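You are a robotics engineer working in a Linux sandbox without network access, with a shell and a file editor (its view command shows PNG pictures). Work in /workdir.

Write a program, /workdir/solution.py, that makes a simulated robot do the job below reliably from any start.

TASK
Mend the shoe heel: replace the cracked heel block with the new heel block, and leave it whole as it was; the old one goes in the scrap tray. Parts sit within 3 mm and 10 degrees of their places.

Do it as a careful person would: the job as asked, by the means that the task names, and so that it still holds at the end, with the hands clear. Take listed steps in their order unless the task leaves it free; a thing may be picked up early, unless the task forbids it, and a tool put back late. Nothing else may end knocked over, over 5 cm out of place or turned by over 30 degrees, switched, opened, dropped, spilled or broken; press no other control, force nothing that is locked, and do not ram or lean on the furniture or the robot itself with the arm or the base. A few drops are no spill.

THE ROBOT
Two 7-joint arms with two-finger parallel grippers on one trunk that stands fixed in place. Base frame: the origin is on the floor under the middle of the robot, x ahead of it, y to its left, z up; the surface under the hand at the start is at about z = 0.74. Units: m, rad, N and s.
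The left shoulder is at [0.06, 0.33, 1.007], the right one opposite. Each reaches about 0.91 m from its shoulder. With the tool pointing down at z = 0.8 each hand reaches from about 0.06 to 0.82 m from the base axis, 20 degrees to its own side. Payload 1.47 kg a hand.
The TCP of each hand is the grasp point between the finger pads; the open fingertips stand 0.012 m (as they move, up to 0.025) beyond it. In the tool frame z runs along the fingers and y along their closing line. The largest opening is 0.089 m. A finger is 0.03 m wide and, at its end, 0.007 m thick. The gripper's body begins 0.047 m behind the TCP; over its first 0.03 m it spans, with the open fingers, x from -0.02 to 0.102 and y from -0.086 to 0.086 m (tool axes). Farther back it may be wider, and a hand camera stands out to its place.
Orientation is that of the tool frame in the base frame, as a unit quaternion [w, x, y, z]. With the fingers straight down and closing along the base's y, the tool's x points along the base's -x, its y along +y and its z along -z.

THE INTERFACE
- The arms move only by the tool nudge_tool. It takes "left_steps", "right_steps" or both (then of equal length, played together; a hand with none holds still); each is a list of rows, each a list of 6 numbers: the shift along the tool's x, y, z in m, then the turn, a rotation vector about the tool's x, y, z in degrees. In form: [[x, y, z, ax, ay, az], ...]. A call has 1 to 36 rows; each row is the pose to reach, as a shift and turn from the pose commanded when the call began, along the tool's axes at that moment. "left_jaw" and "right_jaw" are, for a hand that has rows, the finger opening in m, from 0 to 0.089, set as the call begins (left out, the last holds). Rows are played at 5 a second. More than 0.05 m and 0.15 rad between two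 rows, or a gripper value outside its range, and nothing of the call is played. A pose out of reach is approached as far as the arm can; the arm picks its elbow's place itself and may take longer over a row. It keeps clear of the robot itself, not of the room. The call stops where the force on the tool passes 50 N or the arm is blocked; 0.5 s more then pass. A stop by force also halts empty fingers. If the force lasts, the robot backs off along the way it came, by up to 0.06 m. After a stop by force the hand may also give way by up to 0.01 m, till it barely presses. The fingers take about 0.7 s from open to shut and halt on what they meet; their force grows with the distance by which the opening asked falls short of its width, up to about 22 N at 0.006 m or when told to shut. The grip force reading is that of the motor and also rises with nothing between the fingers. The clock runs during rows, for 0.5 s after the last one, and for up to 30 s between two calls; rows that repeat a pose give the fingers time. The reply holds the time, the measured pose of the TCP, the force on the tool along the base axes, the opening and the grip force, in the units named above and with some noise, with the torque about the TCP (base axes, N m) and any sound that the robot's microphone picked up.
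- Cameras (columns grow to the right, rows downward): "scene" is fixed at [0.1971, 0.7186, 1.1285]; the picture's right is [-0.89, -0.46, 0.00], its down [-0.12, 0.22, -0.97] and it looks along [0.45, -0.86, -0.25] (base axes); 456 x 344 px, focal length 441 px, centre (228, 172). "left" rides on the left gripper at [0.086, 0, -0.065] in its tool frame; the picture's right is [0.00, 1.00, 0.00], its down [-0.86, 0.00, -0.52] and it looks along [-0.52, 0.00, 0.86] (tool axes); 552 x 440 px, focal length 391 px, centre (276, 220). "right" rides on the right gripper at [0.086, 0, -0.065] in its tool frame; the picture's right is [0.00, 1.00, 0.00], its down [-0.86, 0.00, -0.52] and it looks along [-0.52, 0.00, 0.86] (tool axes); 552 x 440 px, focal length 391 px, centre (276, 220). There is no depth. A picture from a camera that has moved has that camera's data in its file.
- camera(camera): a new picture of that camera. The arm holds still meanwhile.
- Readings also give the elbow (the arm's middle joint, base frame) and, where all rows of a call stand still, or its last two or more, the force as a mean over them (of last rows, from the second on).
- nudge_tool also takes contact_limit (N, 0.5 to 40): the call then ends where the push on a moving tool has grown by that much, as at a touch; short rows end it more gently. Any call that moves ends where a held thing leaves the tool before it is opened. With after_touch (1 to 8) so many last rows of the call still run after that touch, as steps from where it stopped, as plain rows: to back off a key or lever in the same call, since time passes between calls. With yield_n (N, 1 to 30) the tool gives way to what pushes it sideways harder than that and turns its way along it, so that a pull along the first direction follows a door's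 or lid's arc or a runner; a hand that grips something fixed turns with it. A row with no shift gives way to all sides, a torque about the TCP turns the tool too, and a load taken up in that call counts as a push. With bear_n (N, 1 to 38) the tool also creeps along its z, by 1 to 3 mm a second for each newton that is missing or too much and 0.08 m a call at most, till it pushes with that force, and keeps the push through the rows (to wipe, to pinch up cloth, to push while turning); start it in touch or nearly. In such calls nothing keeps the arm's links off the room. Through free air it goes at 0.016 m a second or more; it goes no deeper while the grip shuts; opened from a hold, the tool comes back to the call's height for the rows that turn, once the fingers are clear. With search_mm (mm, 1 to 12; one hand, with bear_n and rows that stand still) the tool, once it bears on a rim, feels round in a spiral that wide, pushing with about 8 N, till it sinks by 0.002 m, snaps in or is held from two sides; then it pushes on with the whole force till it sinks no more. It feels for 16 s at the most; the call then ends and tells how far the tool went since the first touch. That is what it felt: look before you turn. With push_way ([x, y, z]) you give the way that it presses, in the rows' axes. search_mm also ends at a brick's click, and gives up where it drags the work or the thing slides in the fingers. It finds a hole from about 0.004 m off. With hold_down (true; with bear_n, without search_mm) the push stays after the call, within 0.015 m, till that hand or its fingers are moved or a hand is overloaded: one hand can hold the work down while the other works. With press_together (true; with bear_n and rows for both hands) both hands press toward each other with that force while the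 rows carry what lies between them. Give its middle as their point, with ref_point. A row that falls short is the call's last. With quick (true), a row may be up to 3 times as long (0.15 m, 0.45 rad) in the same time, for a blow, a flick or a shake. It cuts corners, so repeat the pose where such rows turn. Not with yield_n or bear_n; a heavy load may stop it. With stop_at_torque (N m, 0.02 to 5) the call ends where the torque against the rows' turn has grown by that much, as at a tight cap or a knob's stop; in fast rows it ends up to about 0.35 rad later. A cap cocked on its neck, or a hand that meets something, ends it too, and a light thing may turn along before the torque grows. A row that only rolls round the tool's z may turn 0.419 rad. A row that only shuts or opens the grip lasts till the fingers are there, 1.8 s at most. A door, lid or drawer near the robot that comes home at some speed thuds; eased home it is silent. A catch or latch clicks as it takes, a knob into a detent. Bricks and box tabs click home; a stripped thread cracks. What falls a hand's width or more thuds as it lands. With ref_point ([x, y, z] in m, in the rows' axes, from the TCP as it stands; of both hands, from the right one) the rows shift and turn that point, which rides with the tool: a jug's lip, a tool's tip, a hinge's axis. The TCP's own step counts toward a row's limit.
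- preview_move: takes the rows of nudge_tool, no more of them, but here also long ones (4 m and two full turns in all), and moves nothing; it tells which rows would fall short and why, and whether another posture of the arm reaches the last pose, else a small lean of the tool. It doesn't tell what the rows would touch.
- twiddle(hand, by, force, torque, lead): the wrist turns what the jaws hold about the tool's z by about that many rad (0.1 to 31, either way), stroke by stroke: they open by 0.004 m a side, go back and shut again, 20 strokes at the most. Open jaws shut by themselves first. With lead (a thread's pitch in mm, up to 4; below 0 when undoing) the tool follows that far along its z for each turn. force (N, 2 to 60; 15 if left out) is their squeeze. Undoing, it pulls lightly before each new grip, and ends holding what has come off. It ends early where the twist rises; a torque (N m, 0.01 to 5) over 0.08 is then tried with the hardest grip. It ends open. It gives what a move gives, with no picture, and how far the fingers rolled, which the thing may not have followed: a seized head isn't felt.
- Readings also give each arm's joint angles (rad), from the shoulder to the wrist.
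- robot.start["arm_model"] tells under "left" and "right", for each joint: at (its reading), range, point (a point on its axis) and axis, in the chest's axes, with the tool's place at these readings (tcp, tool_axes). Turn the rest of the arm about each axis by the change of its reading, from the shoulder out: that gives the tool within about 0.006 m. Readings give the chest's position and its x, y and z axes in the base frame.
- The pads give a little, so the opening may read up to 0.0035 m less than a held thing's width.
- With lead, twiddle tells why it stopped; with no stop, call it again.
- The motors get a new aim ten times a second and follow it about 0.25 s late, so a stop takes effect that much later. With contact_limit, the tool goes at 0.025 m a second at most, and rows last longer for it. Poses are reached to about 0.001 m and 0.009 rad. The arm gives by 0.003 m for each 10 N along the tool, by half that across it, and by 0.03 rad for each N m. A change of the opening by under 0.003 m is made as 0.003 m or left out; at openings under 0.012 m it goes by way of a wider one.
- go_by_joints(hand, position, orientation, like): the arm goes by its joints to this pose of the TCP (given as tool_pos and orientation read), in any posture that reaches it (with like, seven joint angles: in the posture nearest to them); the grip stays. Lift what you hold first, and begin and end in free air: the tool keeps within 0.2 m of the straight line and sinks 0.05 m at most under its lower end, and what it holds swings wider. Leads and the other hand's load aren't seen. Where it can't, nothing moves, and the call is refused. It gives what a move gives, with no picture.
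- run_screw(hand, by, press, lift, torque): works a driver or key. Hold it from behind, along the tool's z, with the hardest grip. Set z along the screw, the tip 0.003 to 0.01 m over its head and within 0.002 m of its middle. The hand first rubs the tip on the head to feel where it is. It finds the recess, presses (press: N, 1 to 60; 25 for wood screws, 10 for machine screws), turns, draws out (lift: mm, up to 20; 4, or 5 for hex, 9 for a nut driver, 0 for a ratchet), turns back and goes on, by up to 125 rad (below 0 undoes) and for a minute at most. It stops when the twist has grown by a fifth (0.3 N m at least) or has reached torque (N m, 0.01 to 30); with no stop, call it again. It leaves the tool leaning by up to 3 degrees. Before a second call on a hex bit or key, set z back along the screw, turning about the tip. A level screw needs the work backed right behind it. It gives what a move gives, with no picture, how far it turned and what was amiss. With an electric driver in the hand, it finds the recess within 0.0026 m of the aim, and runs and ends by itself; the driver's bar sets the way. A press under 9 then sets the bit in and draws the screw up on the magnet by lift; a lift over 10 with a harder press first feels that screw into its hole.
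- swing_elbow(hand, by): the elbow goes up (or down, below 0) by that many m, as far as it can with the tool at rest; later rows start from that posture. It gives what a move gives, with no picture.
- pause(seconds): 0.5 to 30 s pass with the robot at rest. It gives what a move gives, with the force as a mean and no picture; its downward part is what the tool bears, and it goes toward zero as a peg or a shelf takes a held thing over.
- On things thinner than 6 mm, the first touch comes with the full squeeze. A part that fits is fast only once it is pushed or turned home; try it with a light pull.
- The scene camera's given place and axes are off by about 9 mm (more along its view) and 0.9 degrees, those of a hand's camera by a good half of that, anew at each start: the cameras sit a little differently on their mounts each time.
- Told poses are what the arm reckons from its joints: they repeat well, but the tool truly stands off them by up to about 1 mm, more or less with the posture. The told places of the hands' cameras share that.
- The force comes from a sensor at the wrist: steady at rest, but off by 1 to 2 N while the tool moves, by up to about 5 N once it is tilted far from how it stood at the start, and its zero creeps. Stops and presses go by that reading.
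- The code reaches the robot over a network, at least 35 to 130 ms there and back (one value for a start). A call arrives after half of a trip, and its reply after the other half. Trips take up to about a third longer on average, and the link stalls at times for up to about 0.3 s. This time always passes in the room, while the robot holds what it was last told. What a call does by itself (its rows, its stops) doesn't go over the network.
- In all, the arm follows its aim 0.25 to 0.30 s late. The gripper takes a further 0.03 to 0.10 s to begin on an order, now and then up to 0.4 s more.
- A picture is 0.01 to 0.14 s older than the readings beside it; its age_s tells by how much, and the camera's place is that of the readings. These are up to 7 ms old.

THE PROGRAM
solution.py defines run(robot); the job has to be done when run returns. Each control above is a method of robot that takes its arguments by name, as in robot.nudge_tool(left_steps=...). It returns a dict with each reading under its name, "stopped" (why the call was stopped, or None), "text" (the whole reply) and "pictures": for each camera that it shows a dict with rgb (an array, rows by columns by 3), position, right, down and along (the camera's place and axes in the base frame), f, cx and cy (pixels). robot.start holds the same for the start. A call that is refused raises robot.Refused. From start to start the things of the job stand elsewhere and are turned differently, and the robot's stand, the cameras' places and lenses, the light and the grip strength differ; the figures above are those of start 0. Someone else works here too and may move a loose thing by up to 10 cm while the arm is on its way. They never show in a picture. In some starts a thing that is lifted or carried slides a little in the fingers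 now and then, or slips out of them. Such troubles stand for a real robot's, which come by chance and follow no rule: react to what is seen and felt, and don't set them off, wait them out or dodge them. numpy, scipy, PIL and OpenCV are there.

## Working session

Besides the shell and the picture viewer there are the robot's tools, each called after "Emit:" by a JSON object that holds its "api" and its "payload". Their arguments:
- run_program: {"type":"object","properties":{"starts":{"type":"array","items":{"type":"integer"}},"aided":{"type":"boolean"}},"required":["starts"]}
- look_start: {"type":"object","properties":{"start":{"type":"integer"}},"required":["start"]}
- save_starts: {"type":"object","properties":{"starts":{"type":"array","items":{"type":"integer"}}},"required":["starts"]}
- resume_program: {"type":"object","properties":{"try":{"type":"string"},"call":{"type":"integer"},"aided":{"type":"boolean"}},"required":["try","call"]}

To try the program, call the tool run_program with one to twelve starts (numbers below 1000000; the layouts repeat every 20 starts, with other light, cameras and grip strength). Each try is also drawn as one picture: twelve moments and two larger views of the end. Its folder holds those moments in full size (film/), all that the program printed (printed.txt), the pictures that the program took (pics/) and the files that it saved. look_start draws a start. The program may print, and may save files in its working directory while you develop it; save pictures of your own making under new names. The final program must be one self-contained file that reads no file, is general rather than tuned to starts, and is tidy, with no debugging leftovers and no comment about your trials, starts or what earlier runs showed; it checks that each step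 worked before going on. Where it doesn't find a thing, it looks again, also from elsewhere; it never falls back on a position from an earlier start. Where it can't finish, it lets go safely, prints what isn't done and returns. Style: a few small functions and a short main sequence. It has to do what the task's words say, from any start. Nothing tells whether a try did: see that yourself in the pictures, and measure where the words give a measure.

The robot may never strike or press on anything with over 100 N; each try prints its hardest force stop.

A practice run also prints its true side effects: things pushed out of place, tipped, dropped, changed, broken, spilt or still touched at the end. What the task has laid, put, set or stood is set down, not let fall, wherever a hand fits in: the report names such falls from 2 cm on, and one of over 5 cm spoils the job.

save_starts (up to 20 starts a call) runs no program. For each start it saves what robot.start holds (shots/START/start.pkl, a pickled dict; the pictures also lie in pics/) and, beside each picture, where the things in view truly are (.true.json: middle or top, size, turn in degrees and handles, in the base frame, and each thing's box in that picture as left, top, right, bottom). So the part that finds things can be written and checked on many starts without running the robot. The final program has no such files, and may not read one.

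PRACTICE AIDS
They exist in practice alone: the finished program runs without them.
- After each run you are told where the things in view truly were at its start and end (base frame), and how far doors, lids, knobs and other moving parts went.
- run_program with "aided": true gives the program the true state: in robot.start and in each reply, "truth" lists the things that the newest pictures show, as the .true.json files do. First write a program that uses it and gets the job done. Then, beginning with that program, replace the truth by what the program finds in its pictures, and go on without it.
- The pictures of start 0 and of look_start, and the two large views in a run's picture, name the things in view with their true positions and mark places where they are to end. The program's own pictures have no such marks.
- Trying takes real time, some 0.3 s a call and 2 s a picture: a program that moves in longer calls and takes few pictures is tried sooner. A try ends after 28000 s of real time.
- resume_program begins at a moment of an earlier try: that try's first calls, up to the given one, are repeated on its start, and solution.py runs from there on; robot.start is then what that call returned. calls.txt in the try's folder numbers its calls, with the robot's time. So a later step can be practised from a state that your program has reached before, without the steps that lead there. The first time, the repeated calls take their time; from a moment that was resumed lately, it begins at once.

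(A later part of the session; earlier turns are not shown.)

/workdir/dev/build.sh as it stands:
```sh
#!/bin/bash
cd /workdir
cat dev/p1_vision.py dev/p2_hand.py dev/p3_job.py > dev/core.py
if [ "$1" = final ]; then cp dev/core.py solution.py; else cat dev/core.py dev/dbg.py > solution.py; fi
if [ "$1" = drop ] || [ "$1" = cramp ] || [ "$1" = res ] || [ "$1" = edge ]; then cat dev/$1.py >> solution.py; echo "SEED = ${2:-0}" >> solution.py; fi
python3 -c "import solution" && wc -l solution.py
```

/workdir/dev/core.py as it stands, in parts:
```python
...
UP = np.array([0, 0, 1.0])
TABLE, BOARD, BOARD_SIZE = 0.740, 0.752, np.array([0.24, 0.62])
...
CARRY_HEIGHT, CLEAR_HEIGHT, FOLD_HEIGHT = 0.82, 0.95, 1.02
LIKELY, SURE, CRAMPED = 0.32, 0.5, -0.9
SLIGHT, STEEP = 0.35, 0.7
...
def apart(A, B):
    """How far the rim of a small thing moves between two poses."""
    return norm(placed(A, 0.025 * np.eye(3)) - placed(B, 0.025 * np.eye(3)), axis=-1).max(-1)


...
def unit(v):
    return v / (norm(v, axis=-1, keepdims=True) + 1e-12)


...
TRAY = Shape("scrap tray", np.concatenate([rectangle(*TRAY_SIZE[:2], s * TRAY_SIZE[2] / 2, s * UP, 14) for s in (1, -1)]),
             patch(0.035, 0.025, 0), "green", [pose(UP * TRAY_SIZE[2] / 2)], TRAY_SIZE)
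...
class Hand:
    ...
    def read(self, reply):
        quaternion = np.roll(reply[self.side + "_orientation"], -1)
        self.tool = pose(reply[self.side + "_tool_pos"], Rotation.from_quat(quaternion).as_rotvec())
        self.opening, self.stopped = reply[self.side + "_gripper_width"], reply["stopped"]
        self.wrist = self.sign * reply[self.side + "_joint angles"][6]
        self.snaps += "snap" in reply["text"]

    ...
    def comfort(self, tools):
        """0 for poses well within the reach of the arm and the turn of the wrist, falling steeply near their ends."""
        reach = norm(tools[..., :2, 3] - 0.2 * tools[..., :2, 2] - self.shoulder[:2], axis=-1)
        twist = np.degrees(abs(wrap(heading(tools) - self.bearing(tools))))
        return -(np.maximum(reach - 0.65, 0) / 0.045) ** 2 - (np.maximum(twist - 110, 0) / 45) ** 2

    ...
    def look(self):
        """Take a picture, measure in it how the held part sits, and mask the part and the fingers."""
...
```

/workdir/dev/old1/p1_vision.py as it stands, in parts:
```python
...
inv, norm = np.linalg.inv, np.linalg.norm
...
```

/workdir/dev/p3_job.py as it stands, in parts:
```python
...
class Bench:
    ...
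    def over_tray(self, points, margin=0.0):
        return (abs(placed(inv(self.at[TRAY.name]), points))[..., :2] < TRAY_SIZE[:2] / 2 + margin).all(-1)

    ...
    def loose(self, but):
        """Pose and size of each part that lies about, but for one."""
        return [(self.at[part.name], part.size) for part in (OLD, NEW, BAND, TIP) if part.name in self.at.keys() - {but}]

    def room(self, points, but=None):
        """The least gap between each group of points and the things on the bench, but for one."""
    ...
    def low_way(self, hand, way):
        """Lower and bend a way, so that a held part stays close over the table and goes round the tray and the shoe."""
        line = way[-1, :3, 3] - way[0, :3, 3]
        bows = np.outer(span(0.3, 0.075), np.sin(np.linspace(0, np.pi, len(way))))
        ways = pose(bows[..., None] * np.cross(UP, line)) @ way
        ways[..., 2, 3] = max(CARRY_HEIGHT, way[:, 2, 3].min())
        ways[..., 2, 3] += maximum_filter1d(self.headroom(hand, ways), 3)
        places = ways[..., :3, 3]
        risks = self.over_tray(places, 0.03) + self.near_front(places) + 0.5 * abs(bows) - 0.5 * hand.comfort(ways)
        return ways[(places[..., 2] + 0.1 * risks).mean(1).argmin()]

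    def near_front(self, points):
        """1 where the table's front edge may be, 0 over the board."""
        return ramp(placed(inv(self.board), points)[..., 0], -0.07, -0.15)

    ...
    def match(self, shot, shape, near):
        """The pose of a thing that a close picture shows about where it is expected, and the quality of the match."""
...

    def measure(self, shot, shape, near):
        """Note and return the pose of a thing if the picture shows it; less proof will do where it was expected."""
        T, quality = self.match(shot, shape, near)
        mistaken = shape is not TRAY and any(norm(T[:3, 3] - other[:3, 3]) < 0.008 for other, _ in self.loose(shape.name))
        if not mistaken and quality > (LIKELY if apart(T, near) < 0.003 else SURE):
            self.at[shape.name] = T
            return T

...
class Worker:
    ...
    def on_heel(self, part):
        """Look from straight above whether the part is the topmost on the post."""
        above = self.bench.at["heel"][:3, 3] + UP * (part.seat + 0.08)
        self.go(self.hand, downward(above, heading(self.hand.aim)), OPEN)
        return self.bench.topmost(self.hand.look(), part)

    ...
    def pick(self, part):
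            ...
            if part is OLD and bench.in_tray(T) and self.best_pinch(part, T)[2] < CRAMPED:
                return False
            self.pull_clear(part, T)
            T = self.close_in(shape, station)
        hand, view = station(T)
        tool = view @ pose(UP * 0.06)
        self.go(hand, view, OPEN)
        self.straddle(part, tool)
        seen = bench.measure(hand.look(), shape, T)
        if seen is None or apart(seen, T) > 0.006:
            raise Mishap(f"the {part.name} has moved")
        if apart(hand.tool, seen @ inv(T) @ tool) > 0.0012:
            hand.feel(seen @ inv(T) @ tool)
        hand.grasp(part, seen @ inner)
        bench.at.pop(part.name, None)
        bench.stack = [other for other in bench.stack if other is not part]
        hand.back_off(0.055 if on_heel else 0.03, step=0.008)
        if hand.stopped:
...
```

```bash
cd /workdir && sed -n 331,530p dev/p3_job.py; cat dev/dbg.py; cat dev/drop.py
```

```text
        bench.stack = [other for other in bench.stack if other is not part]
        hand.back_off(0.055 if on_heel else 0.03, step=0.008)
        if hand.stopped:
            raise Mishap(f"the {part.name} doesn't come free")
        return True

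    def turn_over(self):
        """Pass the held part to the other hand, which takes it by the face that the first one has free."""
        giver, part = self.hand, self.hand.part
        taker = self.hands[giver is self.hands[0]]
        ready = {giver: downward((0.45, 0.2 * giver.sign, 1.15), 0),
                 taker: downward((0.45, 0.2 * taker.sign, 1.15), taker.sign * np.pi / 2)}
        self.go(giver, ready[giver])
        giver.travel(flipped(pose((0.45, 0, 1.15), (-giver.sign * np.pi / 2 * round(abs(giver.hold[2, 2])), 0, 0))))
        giver.look()
        T = giver.tool @ giver.hold
        T = T if T[1, 2] * taker.sign > 0 else flipped(T)
        tool = min(T @ grips(part), key=lambda tool: tool[2, 0])
        try:
            taker.travel(*taker.way(ready[taker]), tool @ pose(-UP * 0.05), jaw=OPEN)
            taker.feel(tool)
            taker.grasp(part, T)
            self.hand = taker
            giver.let_go()
        finally:
            if not taker.part:
                taker.let_go()
            for hand in (taker, giver):
                hand.travel(hand.aim @ pose(-UP * 0.05), ready[hand])

    # ------------------------------------------------------------ putting

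    def set_down(self, seat, leeway):
        """Lower the held part till it rests at this pose, or within leeway of it, and leave it there."""
        hand, part = self.hand, self.hand.part
        self.go(hand, raised(seat @ inv(hand.hold), 0.05))
        hand.look()
        tool = seat @ inv(hand.hold)
        left = hand.feel(raised(tool, 0.006)) + 0.006
        if not hand.stopped:
            left = hand.feel(tool, beyond=0.008, step=0.002, limit=3)
        if not -0.006 < left < leeway:
            raise Mishap(f"the {part.name} found no rest where it was to go")
        self.bench.at[part.name] = hand.tool @ hand.hold
        hand.let_go()

    def park(self):
        """Lay the held part on a bare spot from which a hand can take it on to its seat."""
        hand, part, bench = self.hand, self.hand.part, self.bench
        spots, now = bench.spots[norm(bench.spots[:, :2] - hand.shoulder[:2], axis=1) < 0.7], hand.tool @ hand.hold
        if not len(spots):
            raise Stuck(f"there is no bare spot for the {part.name}")
        poses = level(spots[:, None] + UP * part.size[2] / 2, heading(bench.seats(part)[0]) + circle(8)).reshape(-1, 4, 4)
        onward = np.stack([bench.ease(taker, poses[:, None] @ grips(part)) for taker in self.hands], 1)
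        scores = bench.ease(hand, poses @ inv(hand.hold)) + bench.openness(poses[:, :3, 3])
        scores += (onward + self.seat_ease(part) + GRIP_LIKING).max((1, 2))
        scores -= 0.5 * apart(poses, now) + 0.03 * abs(wrap(heading(poses) - heading(now)))
        seat = poses[scores.argmax()]
        try:
            self.set_down(seat, 0.016)
        except Mishap:
            bench.spots = bench.spots[norm(bench.spots - seat[:3, 3], axis=1) > 0.05 * bool(hand.part)]
            raise

    def scrap(self):
        """Set the held block down in the tray, and see that it lies there."""
        hand, part, bench = self.hand, self.hand.part, self.bench

        def best_seat():
            seats, now = bench.seats(part), hand.tool @ hand.hold
            scores = bench.ease(hand, seats @ inv(hand.hold), opening=part.size[1] + PLAY)
            scores -= 3 * norm(seats[:, :2, 3] - bench.at[TRAY.name][:2, 3], axis=1)
            return seats[np.argmax(scores - 0.04 * abs(wrap(heading(seats) - heading(now))))]

        def station(tray):
            return hand, downward(tray[:3, 3] + UP * 0.17, heading(best_seat() @ inv(hand.hold))) @ pose((-0.02, 0, 0))

        self.close_in(TRAY, station)
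        self.set_down(best_seat(), 0.006)
        T = bench.measure(hand.look(), part_shape(part), bench.at[part.name])
        self.close_in(TRAY, station)
        if T is None or not bench.in_tray(T):
            raise Mishap(f"the {part.name} isn't seen in the tray")

    def line_up(self):
        """Bring the held part just over the post, once all is seen to be ready. Returns the tool's pose at the seat."""
        hand, part, below = self.hand, self.hand.part, self.bench.stack[-1]
        above = POST_TOP - part.seat + part.size[2] / 2

        def seated(heel):
            return heel @ pose(UP * part.seat) @ inv(hand.hold)

        heel = self.close_in(heel_shape(self.bench.stack),
                             lambda heel: (hand, raised(seated(heel), above + 0.035) @ pose((-0.03, 0, 0))))
        if below is not LIFT and not self.bench.topmost(hand.look(), below):
            self.park()
            if not self.on_heel(below):
                self.carry(below, self.mount)
            raise Mishap(f"the {below.name} had to be seen to first")
        if hand.overhang() > 0.002:
            raise Mishap(f"the {part.name} has shifted too far in the fingers")
        hand.move(raised(seated(heel), above + 0.012), step=0.02)
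        hand.move(raised(seated(heel), above + 0.005), step=0.004)
        return seated(heel)

    def mount(self):
        """Slide the held part onto the post, push it home if it is the tip, and see that it sits."""
        hand, part, snaps, tool = self.hand, self.hand.part, self.hand.snaps, self.line_up()
        if hand.feel(tool, beyond=0.002, step=0.002, limit=7) > 0.003 or part is TIP:
            hand.move(rest=3, bear_n=8, search_mm=4)
        # A search that has found the post ends with a stop.
        if hand.tool[2, 3] - tool[2, 3] > (0.005 if hand.stopped else 0.003):
            if part is TIP and part in self.dropped:
                hand.back_off(0.05)
                self.turn_over()
            raise Mishap(f"the {part.name} didn't slide onto the post")
        if part is TIP:
            hand.move(rest=12, bear_n=20)
        hand.let_go()
        if not self.on_heel(part):
            raise Mishap(f"the {part.name} isn't seen on the heel")
        if part is TIP and hand.snaps == snaps:
            self.press_home()

    def press_home(self):
        """Push the tip down with the shut fingertips."""
        hand, snaps = self.hand, self.hand.snaps
        top = TIP.seat + TIP.size[2] / 2 + finger_reach(0.01)
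        tool = downward(placed(self.bench.at["heel"], [(POST_X, 0, top)])[0], heading(hand.aim))
        hand.move(raised(tool, 0.015), jaw=0.01, rest=4)
        hand.feel(tool, beyond=0.002, step=0.003)
        hand.move(rest=15, bear_n=32)
        hand.back_off(0.05)
        if hand.snaps == snaps:
            raise Mishap("the tip wasn't heard to snap home")

    # ------------------------------------------------------------ whole steps

    def carry(self, part, put=None):
        """Take a part and park it, or put it at its seat. A grip that doesn't serve is changed on the bench."""
        for _ in range(12):
            try:
                fresh = not self.hand.part
                if fresh and not self.pick(part):
                    return
                if self.hand.hold[2, 2] > -0.5:
                    self.turn_over()
                tools = self.bench.seats(part) @ inv(self.hand.hold)
                if put and fresh and self.bench.ease(self.hand, tools, "heel", part.size[1] + PLAY).max() > -1.2:
                    return put()
                self.park()
                if not put:
                    return
            except Mishap as mishap:
                print(f"Trying again: {mishap}.")
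                self.recover(part)
        raise Stuck(f"the {part.name} couldn't be brought to its place")

    def recover(self, part):
        """Get the hand clear after a mishap, and work out where to look for the part."""
        hand, bench = self.hand, self.bench
        if hand.part:
            return hand.back_off(0.05)
        if part.name not in bench.at and part not in bench.stack:
            below = hand.tool[:3, 3] * (1, 1, 0)
            height = bench.surface(below[None])[0] + part.size[2] / 2
            bench.at[part.name] = level(below + UP * height, heading(hand.tool))
            self.dropped.add(part)
        hand.let_go()
        if part in bench.stack or norm(bench.at[part.name][:2, 3] - bench.at["heel"][:2, 3]) < 0.05:
            self.on_heel(part)

    def withdraw(self, *errors):
        """Set down whatever is still held, and bring both hands clear."""
        for _ in range(3):
            with suppress(*errors):
                if self.hand.part:
                    self.park()
        for hand in sorted(self.hands, key=lambda hand: hand is not self.hand):
            with suppress(*errors):
                self.go(hand, hand.home)


def run(robot):
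    worker, errors = Worker(robot), (Stuck, Mishap, robot.Refused)
    steps = [("taking off the tip", TIP, None), ("taking off the band", BAND, None),
             ("scrapping the cracked block", OLD, worker.scrap), ("fitting the new block", NEW, worker.mount),
             ("putting back the band", BAND, worker.mount), ("pressing on the tip", TIP, worker.mount)]
    try:
        worker.survey()
        while steps:
            worker.carry(*steps[0][1:])
            steps.pop(0)
        print("The heel is mended.")
    except errors as reason:
        print(f"Stopped: {reason}. Not done: {', '.join(step[0] for step in steps)}.")
    worker.withdraw(*errors)


# ================= debugging wrapper (development only)
import pickle as _pk, traceback as _tb, time as _tm, builtins as _bi
_LOG, _TXT, _TRUTH = [], [], {}
_clock = [0.0, 0]
def _say(*a):
    _TXT.append('%6.1f c%-3d ' % tuple(_clock) + ' '.join(str(x) for x in a))
def print(*a):
    _say('PRINT', *a); _bi.print('%.0f' % _clock[0], *a)
def _fmt(T):
    return 'None' if T is None else '(%.4f %.4f %.4f) y%.1f t%.1f' % (*T[:3, 3], np.degrees(heading(T)), np.degrees(np.arccos(min(1, abs(T[2, 2])))))
def _err(T, name, dz=0):
    t = _TRUTH.get(name)
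    if T is None or t is None: return ''
    d = (T[:3, 3] + dz * T[:3, 2] - t['centre']) * 1000
    return 'ERR %.1f %.1f %.1f yaw %.1f (true tilt %s)' % (*d, np.degrees(wrap(heading(T) - np.radians(t['yaw']))), t.get('tilt'))
class _Proxy:
    def __init__(s, robot): s.r = robot; s.start = robot.start; s.Refused = robot.Refused; s.n = 0
    def __getattr__(s, name):
        def call(**kw):
            rep = getattr(s.r, name)(**kw); _clock[1] += 1
            if 'time_s' in rep: _clock[0] = rep['time_s']
            if name == 'camera':
                _TRUTH.clear(); _TRUTH.update({t['name']: t for t in rep.get('truth', []) if 'centre' in t})
            elif name == 'nudge_tool':
                h = 'left' if 'left_steps' in kw else 'right'
                extra = [l for l in rep['text'].split('\n') if l.strip() and not l.startswith(('left_', 'right_', 'chest', 'time_s', 'left joints', 'right joints'))]
                _say('   ', h[0], len(kw[h + '_steps']), {k: v for k, v in kw.items() if 'steps' not in k} or '', rep[h + '_tool_pos'], 'F', rep[h + '_force'], 'w', rep[h + '_gripper_width'], 'j7 %.0f' % np.degrees(rep[h + '_joint angles'][6]), 'E', rep[h + '_elbow'], (rep['stopped'] or '')[:90], [e[:150] for e in extra if not e.startswith('stopped')] or '')
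            elif name == 'go_by_joints':
                h = kw['hand']; _say('   J', h[0], rep[h + '_tool_pos'], 'E', rep[h + '_elbow'], rep[h + '_joint angles'], np.round(kw['like'], 2), rep['stopped'] or '', [l[:150] for l in rep['text'].split('\n') if l.strip() and not l.startswith(('left_', 'right_', 'chest', 'time_s', 'left joints', 'right joints'))] or '')
            for h in ('left', 'right'):
                if h + '_elbow' in rep: _cur[h] = max(_cur.get(h, 0), abs(rep[h + '_elbow'][1])) if _clock[0] > 20 else 0
            return rep
        return call
_look, _search, _mh, _play = Hand.look, search, Hand.measure_hold, Hand.play
_cur = {}
def _wrap_look(self):
    cam = self.robot.camera
    def spy(**kw):
        rep = cam(**kw); _cur['pic'] = rep['pictures'][self.side]; _cur['truth'] = rep.get('truth'); return rep
    self.robot.camera = spy
    entry = dict(side=self.side, tool=self.tool, opening=self.opening, part=self.part and self.part.name, hold=self.hold, t=_clock[0])
    _say('LOOK #%d' % len(_LOG), self.side, _fmt(self.tool)); _LOG.append(entry)
    try: shot = _look(self)
    finally:
        del self.robot.camera
        entry.update(pic=_cur['pic'], truth=_cur['truth'], mount=self.mount, hold_after=self.hold)
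    shot.index = len(_LOG) - 1
    return shot
Hand.look = _wrap_look
def search(shots, shape, places, spread, slack, turns=24):
    t0 = _tm.process_time(); T, q = _search(shots, shape, places, spread, slack, turns)
    if _cur.get('quiet'): return T, q
    _say('  search', shape.name, shape.colour, [s.index for s in shots], len(places), turns, 'free' if spread is FREE else '', 'q %.2f' % q, _fmt(T), _err(T, 'heel lift', 0.847) if shape.name == 'heel' else _err(T, shape.name), '%.1fs' % (_tm.process_time() - t0))
    _LOG[shots[-1].index].setdefault('found', []).append((shape.edges, T, q, shape.name))
    return T, q
_match = Bench.match
def _wrap_match(self, shot, shape, near):
    t0 = _tm.process_time(); _cur['quiet'] = True; T, q = _match(self, shot, shape, near); _cur['quiet'] = False
    _say('  match', shape.name, shape.colour, shot.index, 'q %.2f' % q, 'moved %.1f' % (1000 * apart(T, near)), _fmt(T), _err(T, 'heel lift', 0.847) if shape.name == 'heel' else _err(T, shape.name), '%.1fs' % (_tm.process_time() - t0))
    _LOG[shot.index].setdefault('found', []).append((shape.edges, T, q, shape.name))
    return T, q
Bench.match = _wrap_match
_bf = best_fit
def best_fit(*a):
    out = _bf(*a)
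    if out[1] > _cur.get('share', 0) + 0.1: _cur['share'] = out[1]; _cur['T'] = out[0]
    return out
def _wrap_mh(self, shot):
    before = self.hold; _cur['share'] = 0; _cur['T'] = self.hold; _mh(self, shot); o = offset(before, self.hold)
    _say('  hold', self.part.name, 'q %.2f' % _cur['share'], 'at', (self.hold[:3, 3] * 1000).round(1), 'change', (o[:3] * 1000).round(1), np.degrees(o[3:]).round(1), _err(self.tool @ self.hold, self.part.name))
    _LOG[-1].setdefault('found', []).append((part_shape(self.part).edges, self.tool @ _cur['T'], _cur['share'], 'hold'))
Hand.measure_hold = _wrap_mh
def _trace(cls, name):
    f = getattr(cls, name)
    def g(self, *a, **k):
        _say('>>', name, *[x.name for x in a if hasattr(x, 'name')], *[_fmt(x) for x in a if isinstance(x, np.ndarray) and x.shape == (4, 4)])
        out = f(self, *a, **k)
        if name == 'feel': _say('<< left %.1f mm' % (out * 1000))
        return out
    setattr(cls, name, g)
for _n in ('pick', 'pull_clear', 'straddle', 'park', 'scrap', 'mount', 'set_down', 'recover', 'on_heel', 'press_home', 'turn_over'): _trace(Worker, _n)
_trace(Hand, 'feel')
_run = run
def run(robot):
    try: _run(_Proxy(robot))
    except Exception: _say(_tb.format_exc()); _bi.print(_tb.format_exc()[-700:])
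    finally:
        _bi.print('t=%.0f calls=%d pics=%d elbows %.2f %.2f' % (_clock[0], _clock[1], len(_LOG), _cur.get('left', 0), _cur.get('right', 0)))
        open('log.txt', 'w').write('\n'.join(_TXT) + '\n'); _pk.dump(_LOG, open('log.pkl', 'wb'))


# ---- stress test: let the held part go at a random point of a carry
import zlib as _z
_DROPS = {}
_travel = Hand.travel
def _drop_travel(self, *goals, jaw=None):
    if not _DROPS:
        rng = np.random.default_rng(_z.crc32(self.robot.start['pictures']['scene']['rgb'].tobytes()) + SEED)
        _DROPS.update(rng=rng, n=0, at=set(rng.choice(8, 2, replace=False).tolist()))
    if self.part and len(goals) > 3:
        _DROPS['n'] += 1
        if _DROPS['n'] - 1 in _DROPS['at']:
            k = int(_DROPS['rng'].integers(1, len(goals)))
            part = self.part
            self.move(*goals[:k], rest=0)
            self.part = None
            _bi.print('DROP', part.name, self.tool[:3, 3].round(3)); _say('DROP', part.name)
            self.move(*goals[k:k + 2], jaw=0.07, rest=2)
            self.move(jaw=0.0, rest=4)
            raise Mishap(f"the {part.name} slipped out of the fingers")
    return _travel(self, *goals, jaw=jaw)
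Hand.travel = _drop_travel
```

```bash
cd /workdir && cp dev/core.py dev/core_before_fix.py && python3 - <<'EOF'
p='dev/p3_job.py'; s=open(p).read()
def rep(a,b):
    global s
    assert s.count(a)==1,(a,s.count(a))
    s=s.replace(a,b)
rep('''        if part in bench.stack or norm(bench.at[part.name][:2, 3] - bench.at["heel"][:2, 3]) < 0.05:
            self.on_heel(part)
''','''        guess = bench.at.get(part.name, bench.at["heel"])
        distance = norm(guess[:2, 3] - bench.at["heel"][:2, 3])
        if distance < 0.15 and not self.on_heel(part) and distance > 0.05:
            bench.at[part.name] = guess
''')
rep('''    def measure(self, shot, shape, near):
        """Note and return the pose of a thing if the picture shows it; less proof will do where it was expected."""
        T, quality = self.match(shot, shape, near)
        mistaken = shape is not TRAY and any(norm(T[:3, 3] - other[:3, 3]) < 0.008 for other, _ in self.loose(shape.name))
        if not mistaken and quality > (LIKELY if apart(T, near) < 0.003 else SURE):
''','''    def measure(self, shot, shape, near, enough=LIKELY):
        """Note and return the pose of a thing if the picture shows it; less proof is enough where it was expected."""
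        T, quality = self.match(shot, shape, near)
        mistaken = shape is not TRAY and any(norm(T[:3, 3] - other[:3, 3]) < 0.008 for other, _ in self.loose(shape.name))
        # Any straight edge looks much like a part that is seen edge on.
        edge_on = abs(unit(shot.camera[:3, 3] - T[:3, 3]) @ T[:3, 2]) < 0.25
        if not mistaken and quality - 0.12 * edge_on > (enough if apart(T, near) < 0.003 else SURE):
''')
rep('''        seen = bench.measure(hand.look(), shape, T)
        if seen is None''','''        seen = bench.measure(hand.look(), shape, T, enough=FAINT)
        if seen is None''')
rep('''        """Lower and bend a way, so that a held part stays close over the table and goes round the tray and the shoe."""''',
    '''        """Lower and bend a way, so that a held part stays close over the table and goes round the things on it."""''')
rep('''        risks = self.over_tray(places, 0.03) + self.near_front(places) + 0.5 * abs(bows) - 0.5 * hand.comfort(ways)
''','''        over_things = self.over_tray(places, 0.03) | (self.room(places[..., None, :] * (1, 1, 0) + UP * BOARD) < 0.025)
        risks = over_things + self.near_front(places) + 0.5 * abs(bows) - 0.5 * hand.comfort(ways)
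''')
open(p,'w').write(s)
p='dev/p1_vision.py'; s=open(p).read()
rep("LIKELY, SURE, CRAMPED = 0.32, 0.5, -0.9","FAINT, LIKELY, SURE, CRAMPED = 0.2, 0.32, 0.5, -0.9")
open(p,'w').write(s)
EOF
dev/build.sh; cat dev/t44.py | head -40
```

```text
1181 solution.py
import sys,pickle,glob; sys.path.insert(0,'dev')
from core import *
P={p.name:p for p in (OLD,NEW,BAND,TIP)}
real=[];false=[]
for f in sorted(glob.glob('runs/0[23]*/log.pkl')):
    if int(f[5:8])<22: continue
    for i,e in enumerate(pickle.load(open(f,'rb'))):
        for edges,T,q,name in e.get('found',[]):
            if name not in P or T is None or q<0.32 or not e['truth']: continue
            t=[t for t in e['truth'] if t['name']==name and 'centre' in t]
            err=norm(T[:3,3]-t[0]['centre']) if t else 9
            cam=(e['tool']@e['mount'])[:3,3]; c=abs(unit(cam-T[:3,3])@T[:3,2])
            row='%s:%d %s q%.2f c%.2f t%.0f d%.2f'%(f[5:8]+'_'+f[14:-8],i,P[name].colour[:3],q,c,np.degrees(np.arccos(min(1,abs(T[2,2])))),norm(cam-T[:3,3]))
            if err<0.012:
                if abs(T[2,2])<0.6: real.append(row)
            elif err>0.025: false.append(row)
print('real standing',len(real)); print(' | '.join(real)); print('false',len(false)); print(' | '.join(false))
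```

```bash
cd /workdir && dev/build.sh drop 5
```

```text
1205 solution.py
```

Emit:
{"api": "run_program", "payload": {"starts": [150,151,152,153,154,155,156,157,158,159], "aided": true}}

```text
start 150: the program ran to its end; ended at 345 s after 165 calls; force stops 0; side effects: none; picture: runs/034_start150/film.png
truly, at the start (base frame, m): upturned shoe middle [0.583, 0.006, 0.823], turned -108.0 degrees; heel lift middle [0.61, 0.086, 0.847], turned -108.0 degrees; new heel block middle [0.536, -0.229, 0.764], turned 17.0 degrees; heel band middle [0.61, 0.086, 0.88], turned -108.0 degrees; rubber heel tip middle [0.61, 0.086, 0.891], turned -108.0 degrees; cracked heel block middle [0.61, 0.086, 0.863], turned -108.0 degrees; scrap tray top [0.61, 0.252, 0.756], turned -94.0 degrees; scrap tray middle [0.61, 0.252, 0.764], turned -94.0 degrees; heel work board middle [0.614, 0.051, 0.746], turned -94.0 degrees
truly, at the end (base frame, m): upturned shoe middle [0.584, 0.005, 0.823], turned -108.0 degrees; heel lift middle [0.61, 0.086, 0.847], turned -108.0 degrees; new heel block middle [0.611, 0.085, 0.863], turned -109.0 degrees; heel band middle [0.611, 0.085, 0.88], turned -109.0 degrees; rubber heel tip middle [0.61, 0.085, 0.891], turned -108.0 degrees; cracked heel block middle [0.612, 0.252, 0.768], turned -4.0 degrees; scrap tray top [0.61, 0.252, 0.756], turned -94.0 degrees
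DROP heel band [0.624 0.482 0.819]
69 Trying again: the heel band slipped out of the fingers.
DROP heel band [0.608 0.499 0.82 ]
102 Trying again: the heel band slipped out of the fingers.
235 Trying again: the heel band has moved.
338 The heel is mended.
t=345 calls=165 pics=40 elbows 0.56 0.35

start 151: the program ran to its end; ended at 259 s after 96 calls; force stops 0; side effects: heel block old on the floor; heel block old was dropped, not set down; picture: runs/034_start151/film.png
truly, at the start (base frame, m): upturned shoe middle [0.646, 0.046, 0.823], turned -92.0 degrees; heel lift middle [0.649, 0.13, 0.847], turned -92.0 degrees; new heel block middle [0.622, -0.216, 0.76], turned 30.0 degrees; heel band middle [0.649, 0.13, 0.88], turned -92.0 degrees; rubber heel tip middle [0.649, 0.13, 0.891], turned -92.0 degrees; cracked heel block middle [0.649, 0.13, 0.863], turned -92.0 degrees; scrap tray top [0.515, -0.007, 0.755], turned -77.0 degrees; scrap tray middle [0.513, -0.007, 0.764], turned -77.0 degrees
truly, at the end (base frame, m): upturned shoe middle [0.646, 0.046, 0.823], turned -92.0 degrees; heel lift middle [0.649, 0.13, 0.847], turned -92.0 degrees; new heel block middle [0.622, -0.216, 0.76], turned 30.0 degrees; heel band middle [0.689, 0.29, 0.756], turned -91.0 degrees; rubber heel tip middle [0.57, 0.266, 0.757], turned -91.0 degrees; scrap tray top [0.514, -0.007, 0.755], turned -76.0 degrees
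DROP cracked heel block [0.505 0.065 0.933]
88 Trying again: the cracked heel block slipped out of the fingers.
253 Stopped: the cracked heel block isn't to be seen. Not done: scrapping the cracked block, fitting the new block, putting back the band, pressing on the tip.
t=259 calls=96 pics=27 elbows 0.38 0.45

start 152: the program ran to its end; ended at 223 s after 118 calls; force stops 0; side effects: none; picture: runs/034_start152/film.png
truly, at the start (base frame, m): upturned shoe middle [0.522, -0.037, 0.823], turned -72.0 degrees; heel lift middle [0.496, 0.043, 0.847], turned -72.0 degrees; new heel block middle [0.432, -0.278, 0.758], turned 45.0 degrees; heel band middle [0.496, 0.043, 0.88], turned -72.0 degrees; rubber heel tip middle [0.496, 0.043, 0.891], turned -72.0 degrees; cracked heel block middle [0.496, 0.043, 0.863], turned -72.0 degrees; scrap tray top [0.5, 0.26, 0.756], turned -90.0 degrees; scrap tray middle [0.5, 0.26, 0.764], turned -90.0 degrees; heel work board middle [0.52, 0.06, 0.746], turned -90.0 degrees; heel leaflet middle [0.787, 0.248, 0.873], turned -96.0 degrees
truly, at the end (base frame, m): upturned shoe middle [0.522, -0.037, 0.823], turned -72.0 degrees; heel lift middle [0.496, 0.043, 0.847], turned -72.0 degrees; new heel block middle [0.496, 0.043, 0.863], turned -72.0 degrees; heel band middle [0.497, 0.043, 0.88], turned -72.0 degrees; rubber heel tip middle [0.496, 0.043, 0.891], turned -72.0 degrees; cracked heel block middle [0.501, 0.259, 0.768], turned 0.0 degrees; scrap tray top [0.5, 0.26, 0.756], turned -90.0 degrees
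217 The heel is mended.
t=222 calls=118 pics=29 elbows 0.37 0.33

start 153: the program ran to its end; ended at 139 s after 76 calls; force stops 0; side effects: none; picture: runs/034_start153/film.png
truly, at the start (base frame, m): upturned shoe middle [0.546, -0.044, 0.823], turned -78.0 degrees; heel lift middle [0.529, 0.039, 0.847], turned -78.0 degrees; new heel block middle [0.447, -0.265, 0.76], turned 168.0 degrees; heel band middle [0.529, 0.039, 0.88], turned -78.0 degrees; rubber heel tip middle [0.529, 0.039, 0.891], turned -78.0 degrees; cracked heel block middle [0.529, 0.039, 0.863], turned -78.0 degrees; scrap tray top [0.506, 0.257, 0.756], turned -92.0 degrees; scrap tray middle [0.506, 0.257, 0.764], turned -92.0 degrees; heel work board middle [0.52, 0.057, 0.746], turned -92.0 degrees
truly, at the end (base frame, m): upturned shoe middle [0.546, -0.044, 0.823], turned -78.0 degrees; heel lift middle [0.529, 0.039, 0.847], turned -78.0 degrees; new heel block middle [0.447, -0.265, 0.76], turned 168.0 degrees; heel band middle [0.529, 0.039, 0.88], turned -78.0 degrees; rubber heel tip middle [0.537, 0.051, 0.892], turned -77.0 degrees; cracked heel block middle [0.529, 0.039, 0.863], turned -78.0 degrees; scrap tray top [0.506, 0.257, 0.756], turned -92.0 degrees
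DROP rubber heel tip [0.529 0.037 0.939]
38 Trying again: the rubber heel tip slipped out of the fingers.
132 Stopped: the heel isn't to be seen. Not done: taking off the tip, taking off the band, scrapping the cracked block, fitting the new block, putting back the band, pressing on the tip.
t=139 calls=76 pics=21 elbows 0.38 0.38

start 154: the program ran to its end; ended at 303 s after 160 calls; force stops 0; side effects: none; picture: runs/034_start154/film.png
truly, at the start (base frame, m): upturned shoe middle [0.521, -0.073, 0.823], turned -59.0 degrees; heel lift middle [0.478, -0.001, 0.847], turned -59.0 degrees; new heel block middle [0.483, -0.371, 0.759], turned 102.0 degrees; heel band middle [0.478, -0.001, 0.88], turned -59.0 degrees; rubber heel tip middle [0.478, -0.001, 0.891], turned -59.0 degrees; cracked heel block middle [0.478, -0.001, 0.863], turned -59.0 degrees; scrap tray top [0.461, 0.161, 0.756], turned -86.0 degrees; scrap tray middle [0.461, 0.161, 0.764], turned -86.0 degrees; heel work board middle [0.494, -0.037, 0.746], turned -86.0 degrees
truly, at the end (base frame, m): upturned shoe middle [0.521, -0.073, 0.823], turned -59.0 degrees; heel lift middle [0.478, -0.001, 0.847], turned -59.0 degrees; new heel block middle [0.478, -0.001, 0.863], turned -58.0 degrees; heel band middle [0.478, 0.0, 0.88], turned -58.0 degrees; rubber heel tip middle [0.478, -0.001, 0.891], turned -58.0 degrees; cracked heel block middle [0.461, 0.161, 0.768], turned 4.0 degrees; scrap tray top [0.461, 0.161, 0.756], turned -86.0 degrees
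DROP rubber heel tip [0.486 0.293 0.819]
40 Trying again: the rubber heel tip slipped out of the fingers.
DROP heel band [ 0.402 -0.074  0.929]
91 Trying again: the heel band slipped out of the fingers.
115 Trying again: the fingers didn't get down round the heel band.
297 The heel is mended.
t=302 calls=160 pics=37 elbows 0.35 0.35

start 155: the program ran to its end; ended at 309 s after 160 calls; force stops 0; side effects: none; picture: runs/034_start155/film.png
truly, at the start (base frame, m): upturned shoe middle [0.566, 0.044, 0.823], turned -110.0 degrees; heel lift middle [0.595, 0.123, 0.847], turned -110.0 degrees; new heel block middle [0.533, -0.183, 0.759], turned 103.0 degrees; heel band middle [0.595, 0.123, 0.88], turned -110.0 degrees; rubber heel tip middle [0.595, 0.123, 0.891], turned -110.0 degrees; cracked heel block middle [0.595, 0.123, 0.863], turned -110.0 degrees; scrap tray top [0.534, 0.347, 0.756], turned -86.0 degrees
truly, at the end (base frame, m): upturned shoe middle [0.567, 0.044, 0.823], turned -110.0 degrees; heel lift middle [0.594, 0.124, 0.847], turned -109.0 degrees; new heel block middle [0.595, 0.123, 0.863], turned -110.0 degrees; heel band middle [0.595, 0.123, 0.88], turned -110.0 degrees; rubber heel tip middle [0.595, 0.123, 0.891], turned -109.0 degrees; cracked heel block middle [0.535, 0.347, 0.768], turned 4.0 degrees; scrap tray top [0.534, 0.347, 0.756], turned -86.0 degrees; scrap tray middle [0.534, 0.347, 0.764], turned -86.0 degrees
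DROP heel band [0.628 0.426 0.82 ]
192 Trying again: the heel band slipped out of the fingers.
DROP heel band [0.638 0.331 0.82 ]
224 Trying again: the heel band slipped out of the fingers.
301 The heel is mended.
t=308 calls=160 pics=38 elbows 0.35 0.33

start 156: the program ran to its end; ended at 651 s after 264 calls; force stops 0; side effects: none; picture: runs/034_start156/film.png
truly, at the start (base frame, m): upturned shoe middle [0.692, -0.052, 0.823], turned -50.0 degrees; heel lift middle [0.637, 0.012, 0.847], turned -50.0 degrees; new heel block middle [0.583, -0.23, 0.764], turned 82.0 degrees; heel band middle [0.637, 0.012, 0.88], turned -50.0 degrees; rubber heel tip middle [0.637, 0.012, 0.891], turned -50.0 degrees; cracked heel block middle [0.637, 0.012, 0.863], turned -50.0 degrees; scrap tray top [0.652, 0.243, 0.756], turned -88.0 degrees; scrap tray middle [0.652, 0.243, 0.764], turned -88.0 degrees
truly, at the end (base frame, m): upturned shoe middle [0.692, -0.052, 0.823], turned -50.0 degrees; heel lift middle [0.637, 0.012, 0.847], turned -50.0 degrees; new heel block middle [0.638, 0.012, 0.863], turned -50.0 degrees; heel band middle [0.637, 0.012, 0.88], turned -50.0 degrees; rubber heel tip middle [0.627, 0.175, 0.771], turned 0.0 degrees; cracked heel block middle [0.655, 0.242, 0.768], turned 2.0 degrees; scrap tray top [0.652, 0.243, 0.756], turned -88.0 degrees
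DROP rubber heel tip [0.61  0.068 0.941]
39 Trying again: the rubber heel tip slipped out of the fingers.
DROP rubber heel tip [0.611 0.109 0.959]
257 Trying again: the rubber heel tip slipped out of the fingers.
362 Trying again: the fingers didn't get down round the rubber heel tip.
466 Trying again: the fingers didn't get down round the rubber heel tip.
508 Trying again: the rubber heel tip has moved.
528 Trying again: the rubber heel tip has moved.
645 Stopped: the rubber heel tip isn't to be seen. Not done: pressing on the tip.
t=651 calls=264 pics=80 elbows 0.52 0.38

start 157: the program ran to its end; ended at 329 s after 137 calls; force stops 0; side effects: none; picture: runs/034_start157/film.png
truly, at the start (base frame, m): upturned shoe middle [0.632, -0.099, 0.823], turned -96.0 degrees; heel lift middle [0.641, -0.015, 0.847], turned -96.0 degrees; new heel block middle [0.517, -0.344, 0.764], turned 90.0 degrees; heel band middle [0.641, -0.015, 0.88], turned -96.0 degrees; rubber heel tip middle [0.641, -0.015, 0.891], turned -96.0 degrees; cracked heel block middle [0.641, -0.015, 0.863], turned -96.0 degrees; scrap tray top [0.494, 0.001, 0.756], turned -95.0 degrees; scrap tray middle [0.494, 0.001, 0.764], turned -95.0 degrees; heel work board middle [0.6, -0.053, 0.746], turned -88.0 degrees
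truly, at the end (base frame, m): upturned shoe middle [0.632, -0.099, 0.823], turned -96.0 degrees; heel lift middle [0.641, -0.015, 0.847], turned -96.0 degrees; new heel block middle [0.517, -0.344, 0.764], turned 90.0 degrees; heel band middle [0.641, -0.015, 0.88], turned -96.0 degrees; rubber heel tip middle [0.697, -0.073, 0.766], turned -103.0 degrees; cracked heel block middle [0.641, -0.015, 0.863], turned -96.0 degrees; scrap tray top [0.494, 0.001, 0.756], turned -95.0 degrees
DROP rubber heel tip [ 0.692 -0.076  0.938]
47 Trying again: the rubber heel tip slipped out of the fingers.
86 Trying again: the fingers didn't get down round the rubber heel tip.
187 Trying again: the fingers didn't get down round the rubber heel tip.
321 Stopped: the rubber heel tip isn't to be seen. Not done: taking off the tip, taking off the band, scrapping the cracked block, fitting the new block, putting back the band, pressing on the tip.
t=329 calls=137 pics=38 elbows 0.38 0.38

start 158: the program ran to its end; ended at 366 s after 181 calls; force stops 0; side effects: none; picture: runs/034_start158/film.png
truly, at the start (base frame, m): upturned shoe middle [0.648, 0.092, 0.823], turned -83.0 degrees; heel lift middle [0.638, 0.176, 0.847], turned -83.0 degrees; new heel block middle [0.646, -0.249, 0.761], turned 18.0 degrees; heel band middle [0.638, 0.176, 0.88], turned -83.0 degrees; rubber heel tip middle [0.638, 0.176, 0.891], turned -83.0 degrees; cracked heel block middle [0.638, 0.176, 0.863], turned -83.0 degrees; scrap tray top [0.57, 0.268, 0.756], turned -84.0 degrees; scrap tray middle [0.57, 0.268, 0.764], turned -84.0 degrees
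truly, at the end (base frame, m): upturned shoe middle [0.648, 0.092, 0.823], turned -83.0 degrees; heel lift middle [0.638, 0.176, 0.847], turned -83.0 degrees; new heel block middle [0.638, 0.176, 0.863], turned -83.0 degrees; heel band middle [0.638, 0.176, 0.88], turned -82.0 degrees; rubber heel tip middle [0.638, 0.176, 0.891], turned -82.0 degrees; cracked heel block middle [0.57, 0.266, 0.768], turned 5.0 degrees; scrap tray top [0.571, 0.267, 0.756], turned -84.0 degrees
DROP heel band [0.608 0.373 0.819]
66 Trying again: the heel band slipped out of the fingers.
DROP new heel block [ 0.607 -0.194  0.82 ]
178 Trying again: the new heel block slipped out of the fingers.
288 Trying again: the rubber heel tip has moved.
360 The heel is mended.
t=366 calls=181 pics=43 elbows 0.52 0.40

start 159: the program ran to its end; ended at 311 s after 152 calls; force stops 0; side effects: none; picture: runs/034_start159/film.png
truly, at the start (base frame, m): upturned shoe middle [0.536, 0.048, 0.823], turned -75.0 degrees; heel lift middle [0.515, 0.129, 0.847], turned -75.0 degrees; new heel block middle [0.423, -0.203, 0.761], turned -97.0 degrees; heel band middle [0.515, 0.129, 0.88], turned -75.0 degrees; rubber heel tip middle [0.515, 0.129, 0.891], turned -75.0 degrees; cracked heel block middle [0.515, 0.129, 0.863], turned -75.0 degrees; scrap tray top [0.503, 0.32, 0.756], turned -89.0 degrees; heel work board middle [0.527, 0.121, 0.746], turned -89.0 degrees
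truly, at the end (base frame, m): upturned shoe middle [0.536, 0.048, 0.823], turned -75.0 degrees; heel lift middle [0.514, 0.129, 0.847], turned -75.0 degrees; new heel block middle [0.515, 0.129, 0.863], turned -75.0 degrees; heel band middle [0.515, 0.129, 0.88], turned -75.0 degrees; rubber heel tip middle [0.515, 0.129, 0.891], turned -75.0 degrees; cracked heel block middle [0.503, 0.32, 0.768], turned 2.0 degrees; scrap tray top [0.503, 0.32, 0.756], turned -89.0 degrees; scrap tray middle [0.503, 0.32, 0.764], turned -89.0 degrees
DROP heel band [0.539 0.16  0.939]
68 Trying again: the heel band slipped out of the fingers.
DROP rubber heel tip [0.58  0.244 0.85 ]
243 Trying again: the rubber heel tip slipped out of the fingers.
305 The heel is mended.
t=311 calls=152 pics=37 elbows 0.40 0.39
```

```bash
cd /workdir && grep -v '^.\{13\}    [lr] \|   J ' runs/034_start153/log.txt | cut -c1-200 | sed -n 14,70p
```

```text
  23.6 c14  LOOK #3 left (0.5299 0.0378 0.9700) y-77.3 t0.2
  23.6 c15    match heel black 3 q 0.78 moved 2.3 (0.5286 0.0396 -0.0001) y-77.7 t0.0 ERR -0.2 0.2 -0.1 yaw 0.3 (true tilt 0) 0.1s
  25.0 c16      l 3 {'left_jaw': 0.06} [0.5288, 0.0375, 0.9711] F [0.1, 0.0, 0.0] w 0.0601 j7 -50 E [0.1601, 0.242, 1.273]  
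  25.0 c16  >> straddle rubber heel tip (0.5292 0.0373 0.9107) y-77.7 t0.0
  25.0 c16  >> feel (0.5292 0.0373 0.9107) y-77.7 t0.0
  28.4 c17      l 14 {'contact_limit': 4} [0.5289, 0.0373, 0.9106] F [-0.1, 0.1, 0.2] w 0.0601 j7 -52 E [0.1671, 0.2289, 1.2661]  
  28.4 c17  << left -0.1 mm
  28.4 c17  LOOK #4 left (0.5289 0.0373 0.9106) y-77.8 t0.1
  28.4 c18    match heel black 4 q 0.70 moved 0.6 (0.5289 0.0398 0.0005) y-77.7 t0.0 ERR 0.2 0.1 0.5 yaw 0.3 (true tilt 0) 0.2s
  30.6 c19      l 5 {'left_jaw': 0.0} [0.5294, 0.0374, 0.9111] F [0.2, 0.3, 0.2] w 0.0411 j7 -52 E [0.1671, 0.2289, 1.2661]  
  33.0 c20      l 9  [0.5289, 0.0367, 0.9659] F [0.1, 0.2, -0.4] w 0.0411 j7 -50 E [0.16, 0.2388, 1.272]  ['heard: pop']
  33.0 c20  >> park
  33.0 c20  >> set_down (0.5446 0.4202 0.7455) y-77.7 t0.0
  35.0 c21      l 1  [0.5291, 0.0373, 0.9394] F [0.1, 0.1, -0.3] w 0.0411 j7 -51 E [0.163, 0.2351, 1.27]  
  35.0 c21  DROP rubber heel tip
  36.3 c22      l 4 {'left_jaw': 0.07} [0.5749, 0.0989, 0.9405] F [-0.3, 0.1, 0.2] w 0.0704 j7 -59 E [0.1822, 0.2429, 1.2641]  
  38.3 c23      l 4 {'left_jaw': 0.0} [0.5749, 0.099, 0.9405] F [-0.2, 0.2, 0.2] w 0.0 j7 -59 E [0.1819, 0.2432, 1.265]  
  38.3 c23  PRINT Trying again: the rubber heel tip slipped out of the fingers.
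  38.3 c23  >> recover rubber heel tip
  39.9 c24      l 4 {'left_jaw': 0.007} [0.5749, 0.099, 0.9405] F [-0.2, 0.3, 0.1] w 0.0079 j7 -59 E [0.1819, 0.2432, 1.265]  
  41.5 c25      l 5  [0.5742, 0.0983, 0.9904] F [0.1, 0.1, 0.1] w 0.0079 j7 -58 E [0.1761, 0.2499, 1.269]  
  41.5 c25  >> on_heel rubber heel tip
  43.5 c26      l 7 {'left_jaw': 0.06} [0.5288, 0.0398, 0.9709] F [0.1, 0.4, 0.2] w 0.0601 j7 -50 E [0.1598, 0.243, 1.2741]  
  43.5 c26  LOOK #5 left (0.5288 0.0398 0.9709) y-77.8 t0.4
  43.5 c27    match heel gold 5 q 0.27 moved 1.0 (0.5281 0.0403 0.0003) y-77.9 t0.1 ERR -0.7 0.4 0.3 yaw 0.1 (true tilt 0) 0.1s
  43.5 c27    match heel black 5 q 0.42 moved 10.1 (0.5388 0.0416 -0.0000) y-77.6 t0.0 ERR 9.8 2.5 -0.0 yaw 0.4 (true tilt 0) 0.1s
  43.5 c27  >> pick rubber heel tip
  45.0 c28      l 3 {'left_jaw': 0.06} [0.5302, 0.0369, 0.971] F [-0.1, 0.4, 0.1] w 0.0601 j7 -50 E [0.161, 0.2421, 1.273]  
  45.0 c28  LOOK #6 left (0.5302 0.0369 0.9710) y-77.8 t0.4
  45.0 c29    match heel black 6 q 0.43 moved 10.4 (0.5390 0.0417 -0.0000) y-77.4 t0.0 ERR 10.1 2.6 -0.0 yaw 0.6 (true tilt 0) 0.1s
  45.0 c29    search heel black [6] 17477 24  q 0.11 (0.6566 0.1085 -0.0000) y53.5 t0.0 ERR 127.7 69.4 -0.0 yaw 131.5 (true tilt 0) 0.1s
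  46.8 c30      l 4 {'left_jaw': 0.089} [0.5284, 0.0394, 1.0295] F [0.0, 0.1, -0.1] w 0.0889 j7 -49 E [0.1559, 0.25, 1.2771]  
  46.8 c30  LOOK #7 left (0.5284 0.0394 1.0295) y-77.8 t0.2
  46.8 c31    search heel black [7] 17477 24  q 0.36 (0.6681 0.1301 -0.0000) y-29.5 t0.0 ERR 139.1 91.1 -0.0 yaw 48.5 (true tilt 0) 0.1s
  52.3 c32      l 22 {'left_jaw': 0.06} [0.6679, 0.1303, 0.9711] F [-0.2, 0.4, -0.1] w 0.0601 j7 66 E [0.2479, 0.2041, 1.201]  
  52.3 c32  LOOK #8 left (0.6679 0.1303 0.9711) y60.4 t0.3
  52.3 c33    match heel black 8 q 0.05 moved 3.2 (0.6656 0.1294 -0.0000) y-31.3 t0.0 ERR 136.6 90.4 -0.0 yaw 46.7 (true tilt 0) 0.0s
  54.8 c34      l 9 {'left_jaw': 0.089} [0.5202, 0.1503, 1.0993] F [-0.3, 0.5, -0.3] w 0.0889 j7 108 E [0.118, 0.286, 1.296]  
  54.8 c34  LOOK #9 left (0.5202 0.1503 1.0993) y90.3 t0.2
  54.8 c35    search heel black [9] 17442 24  q 0.38 (0.5399 0.0973 0.0000) y12.5 t0.0 ERR 10.9 58.3 0.0 yaw 90.5 (true tilt 0) 0.2s
  58.9 c36      l 15 {'left_jaw': 0.06} [0.542, 0.0978, 0.971] F [-0.3, 0.2, 0.0] w 0.0601 j7 30 E [0.1439, 0.237, 1.2772]  
  58.9 c36  LOOK #10 left (0.5420 0.0978 0.9710) y12.4 t0.3
  58.9 c37    match heel black 10 q 0.08 moved 10.1 (0.5352 0.0959 0.0000) y24.3 t0.0 ERR 6.1 56.9 0.0 yaw 102.3 (true tilt 0) 0.0s
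  63.2 c38      l 18 {'left_jaw': 0.089} [0.5494, 0.1502, 1.1004] F [-0.1, 0.1, 0.1] w 0.0889 j7 -74 E [0.1452, 0.276, 1.287]  
  63.2 c38  LOOK #11 left (0.5494 0.1502 1.1004) y-89.8 t0.3
  63.2 c39    search heel black [11] 17406 24  q 0.31 (0.6749 0.1642 -0.0000) y-24.9 t0.0 ERR 145.9 125.2 -0.0 yaw 53.1 (true tilt 0) 0.1s
  64.6 c40      l 3 {'left_jaw': 0.089} [0.5494, 0.1502, 1.1003] F [0.0, 0.2, 0.0] w 0.0889 j7 -74 E [0.1452, 0.276, 1.287]  
  66.4 c41  LOOK #12 left (0.3492 0.0002 1.1503) y179.8 t0.3
  66.4 c42    search heel black [12] 17406 24  q 0.64 (0.5360 0.0528 -0.0001) y-76.3 t0.0 ERR 6.7 13.8 -0.1 yaw 1.7 (true tilt 0) 0.2s
  70.9 c43      l 18 {'left_jaw': 0.06} [0.5358, 0.0514, 0.9695] F [0.1, 0.4, 0.2] w 0.0601 j7 -54 E [0.152, 0.224, 1.2689]  
  70.9 c43  LOOK #13 left (0.5358 0.0514 0.9695) y-76.1 t0.5
  70.9 c44    match heel black 13 q 0.46 moved 12.1 (0.5393 0.0419 0.0000) y-77.8 t0.0 ERR 10.3 2.8 0.0 yaw 0.2 (true tilt 0) 0.1s
  72.5 c45      l 4  [0.5355, 0.0513, 1.0193] F [0.1, 0.3, 0.1] w 0.0601 j7 -53 E [0.1511, 0.2309, 1.2729]  
  80.4 c47      r 25 {'right_jaw': 0.089} [0.5192, -0.1489, 1.0994] F [-0.2, -0.2, 0.4] w 0.0889 j7 120 E [0.145, -0.347, 1.292]  
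  80.4 c47  LOOK #14 right (0.5192 -0.1489 1.0994) y-89.6 t0.2
  80.4 c48    search heel black [14] 17390 24  q 0.37 (0.6739 0.0834 -0.0000) y79.5 t0.0 ERR 144.8 44.1 -0.0 yaw 157.5 (true tilt 0) 0.1s
  82.0 c49      r 3  [0.5191, -0.1489, 1.0994] F [-0.1, -0.2, 0.4] w 0.0889 j7 120 E [0.145, -0.347, 1.292]  
```

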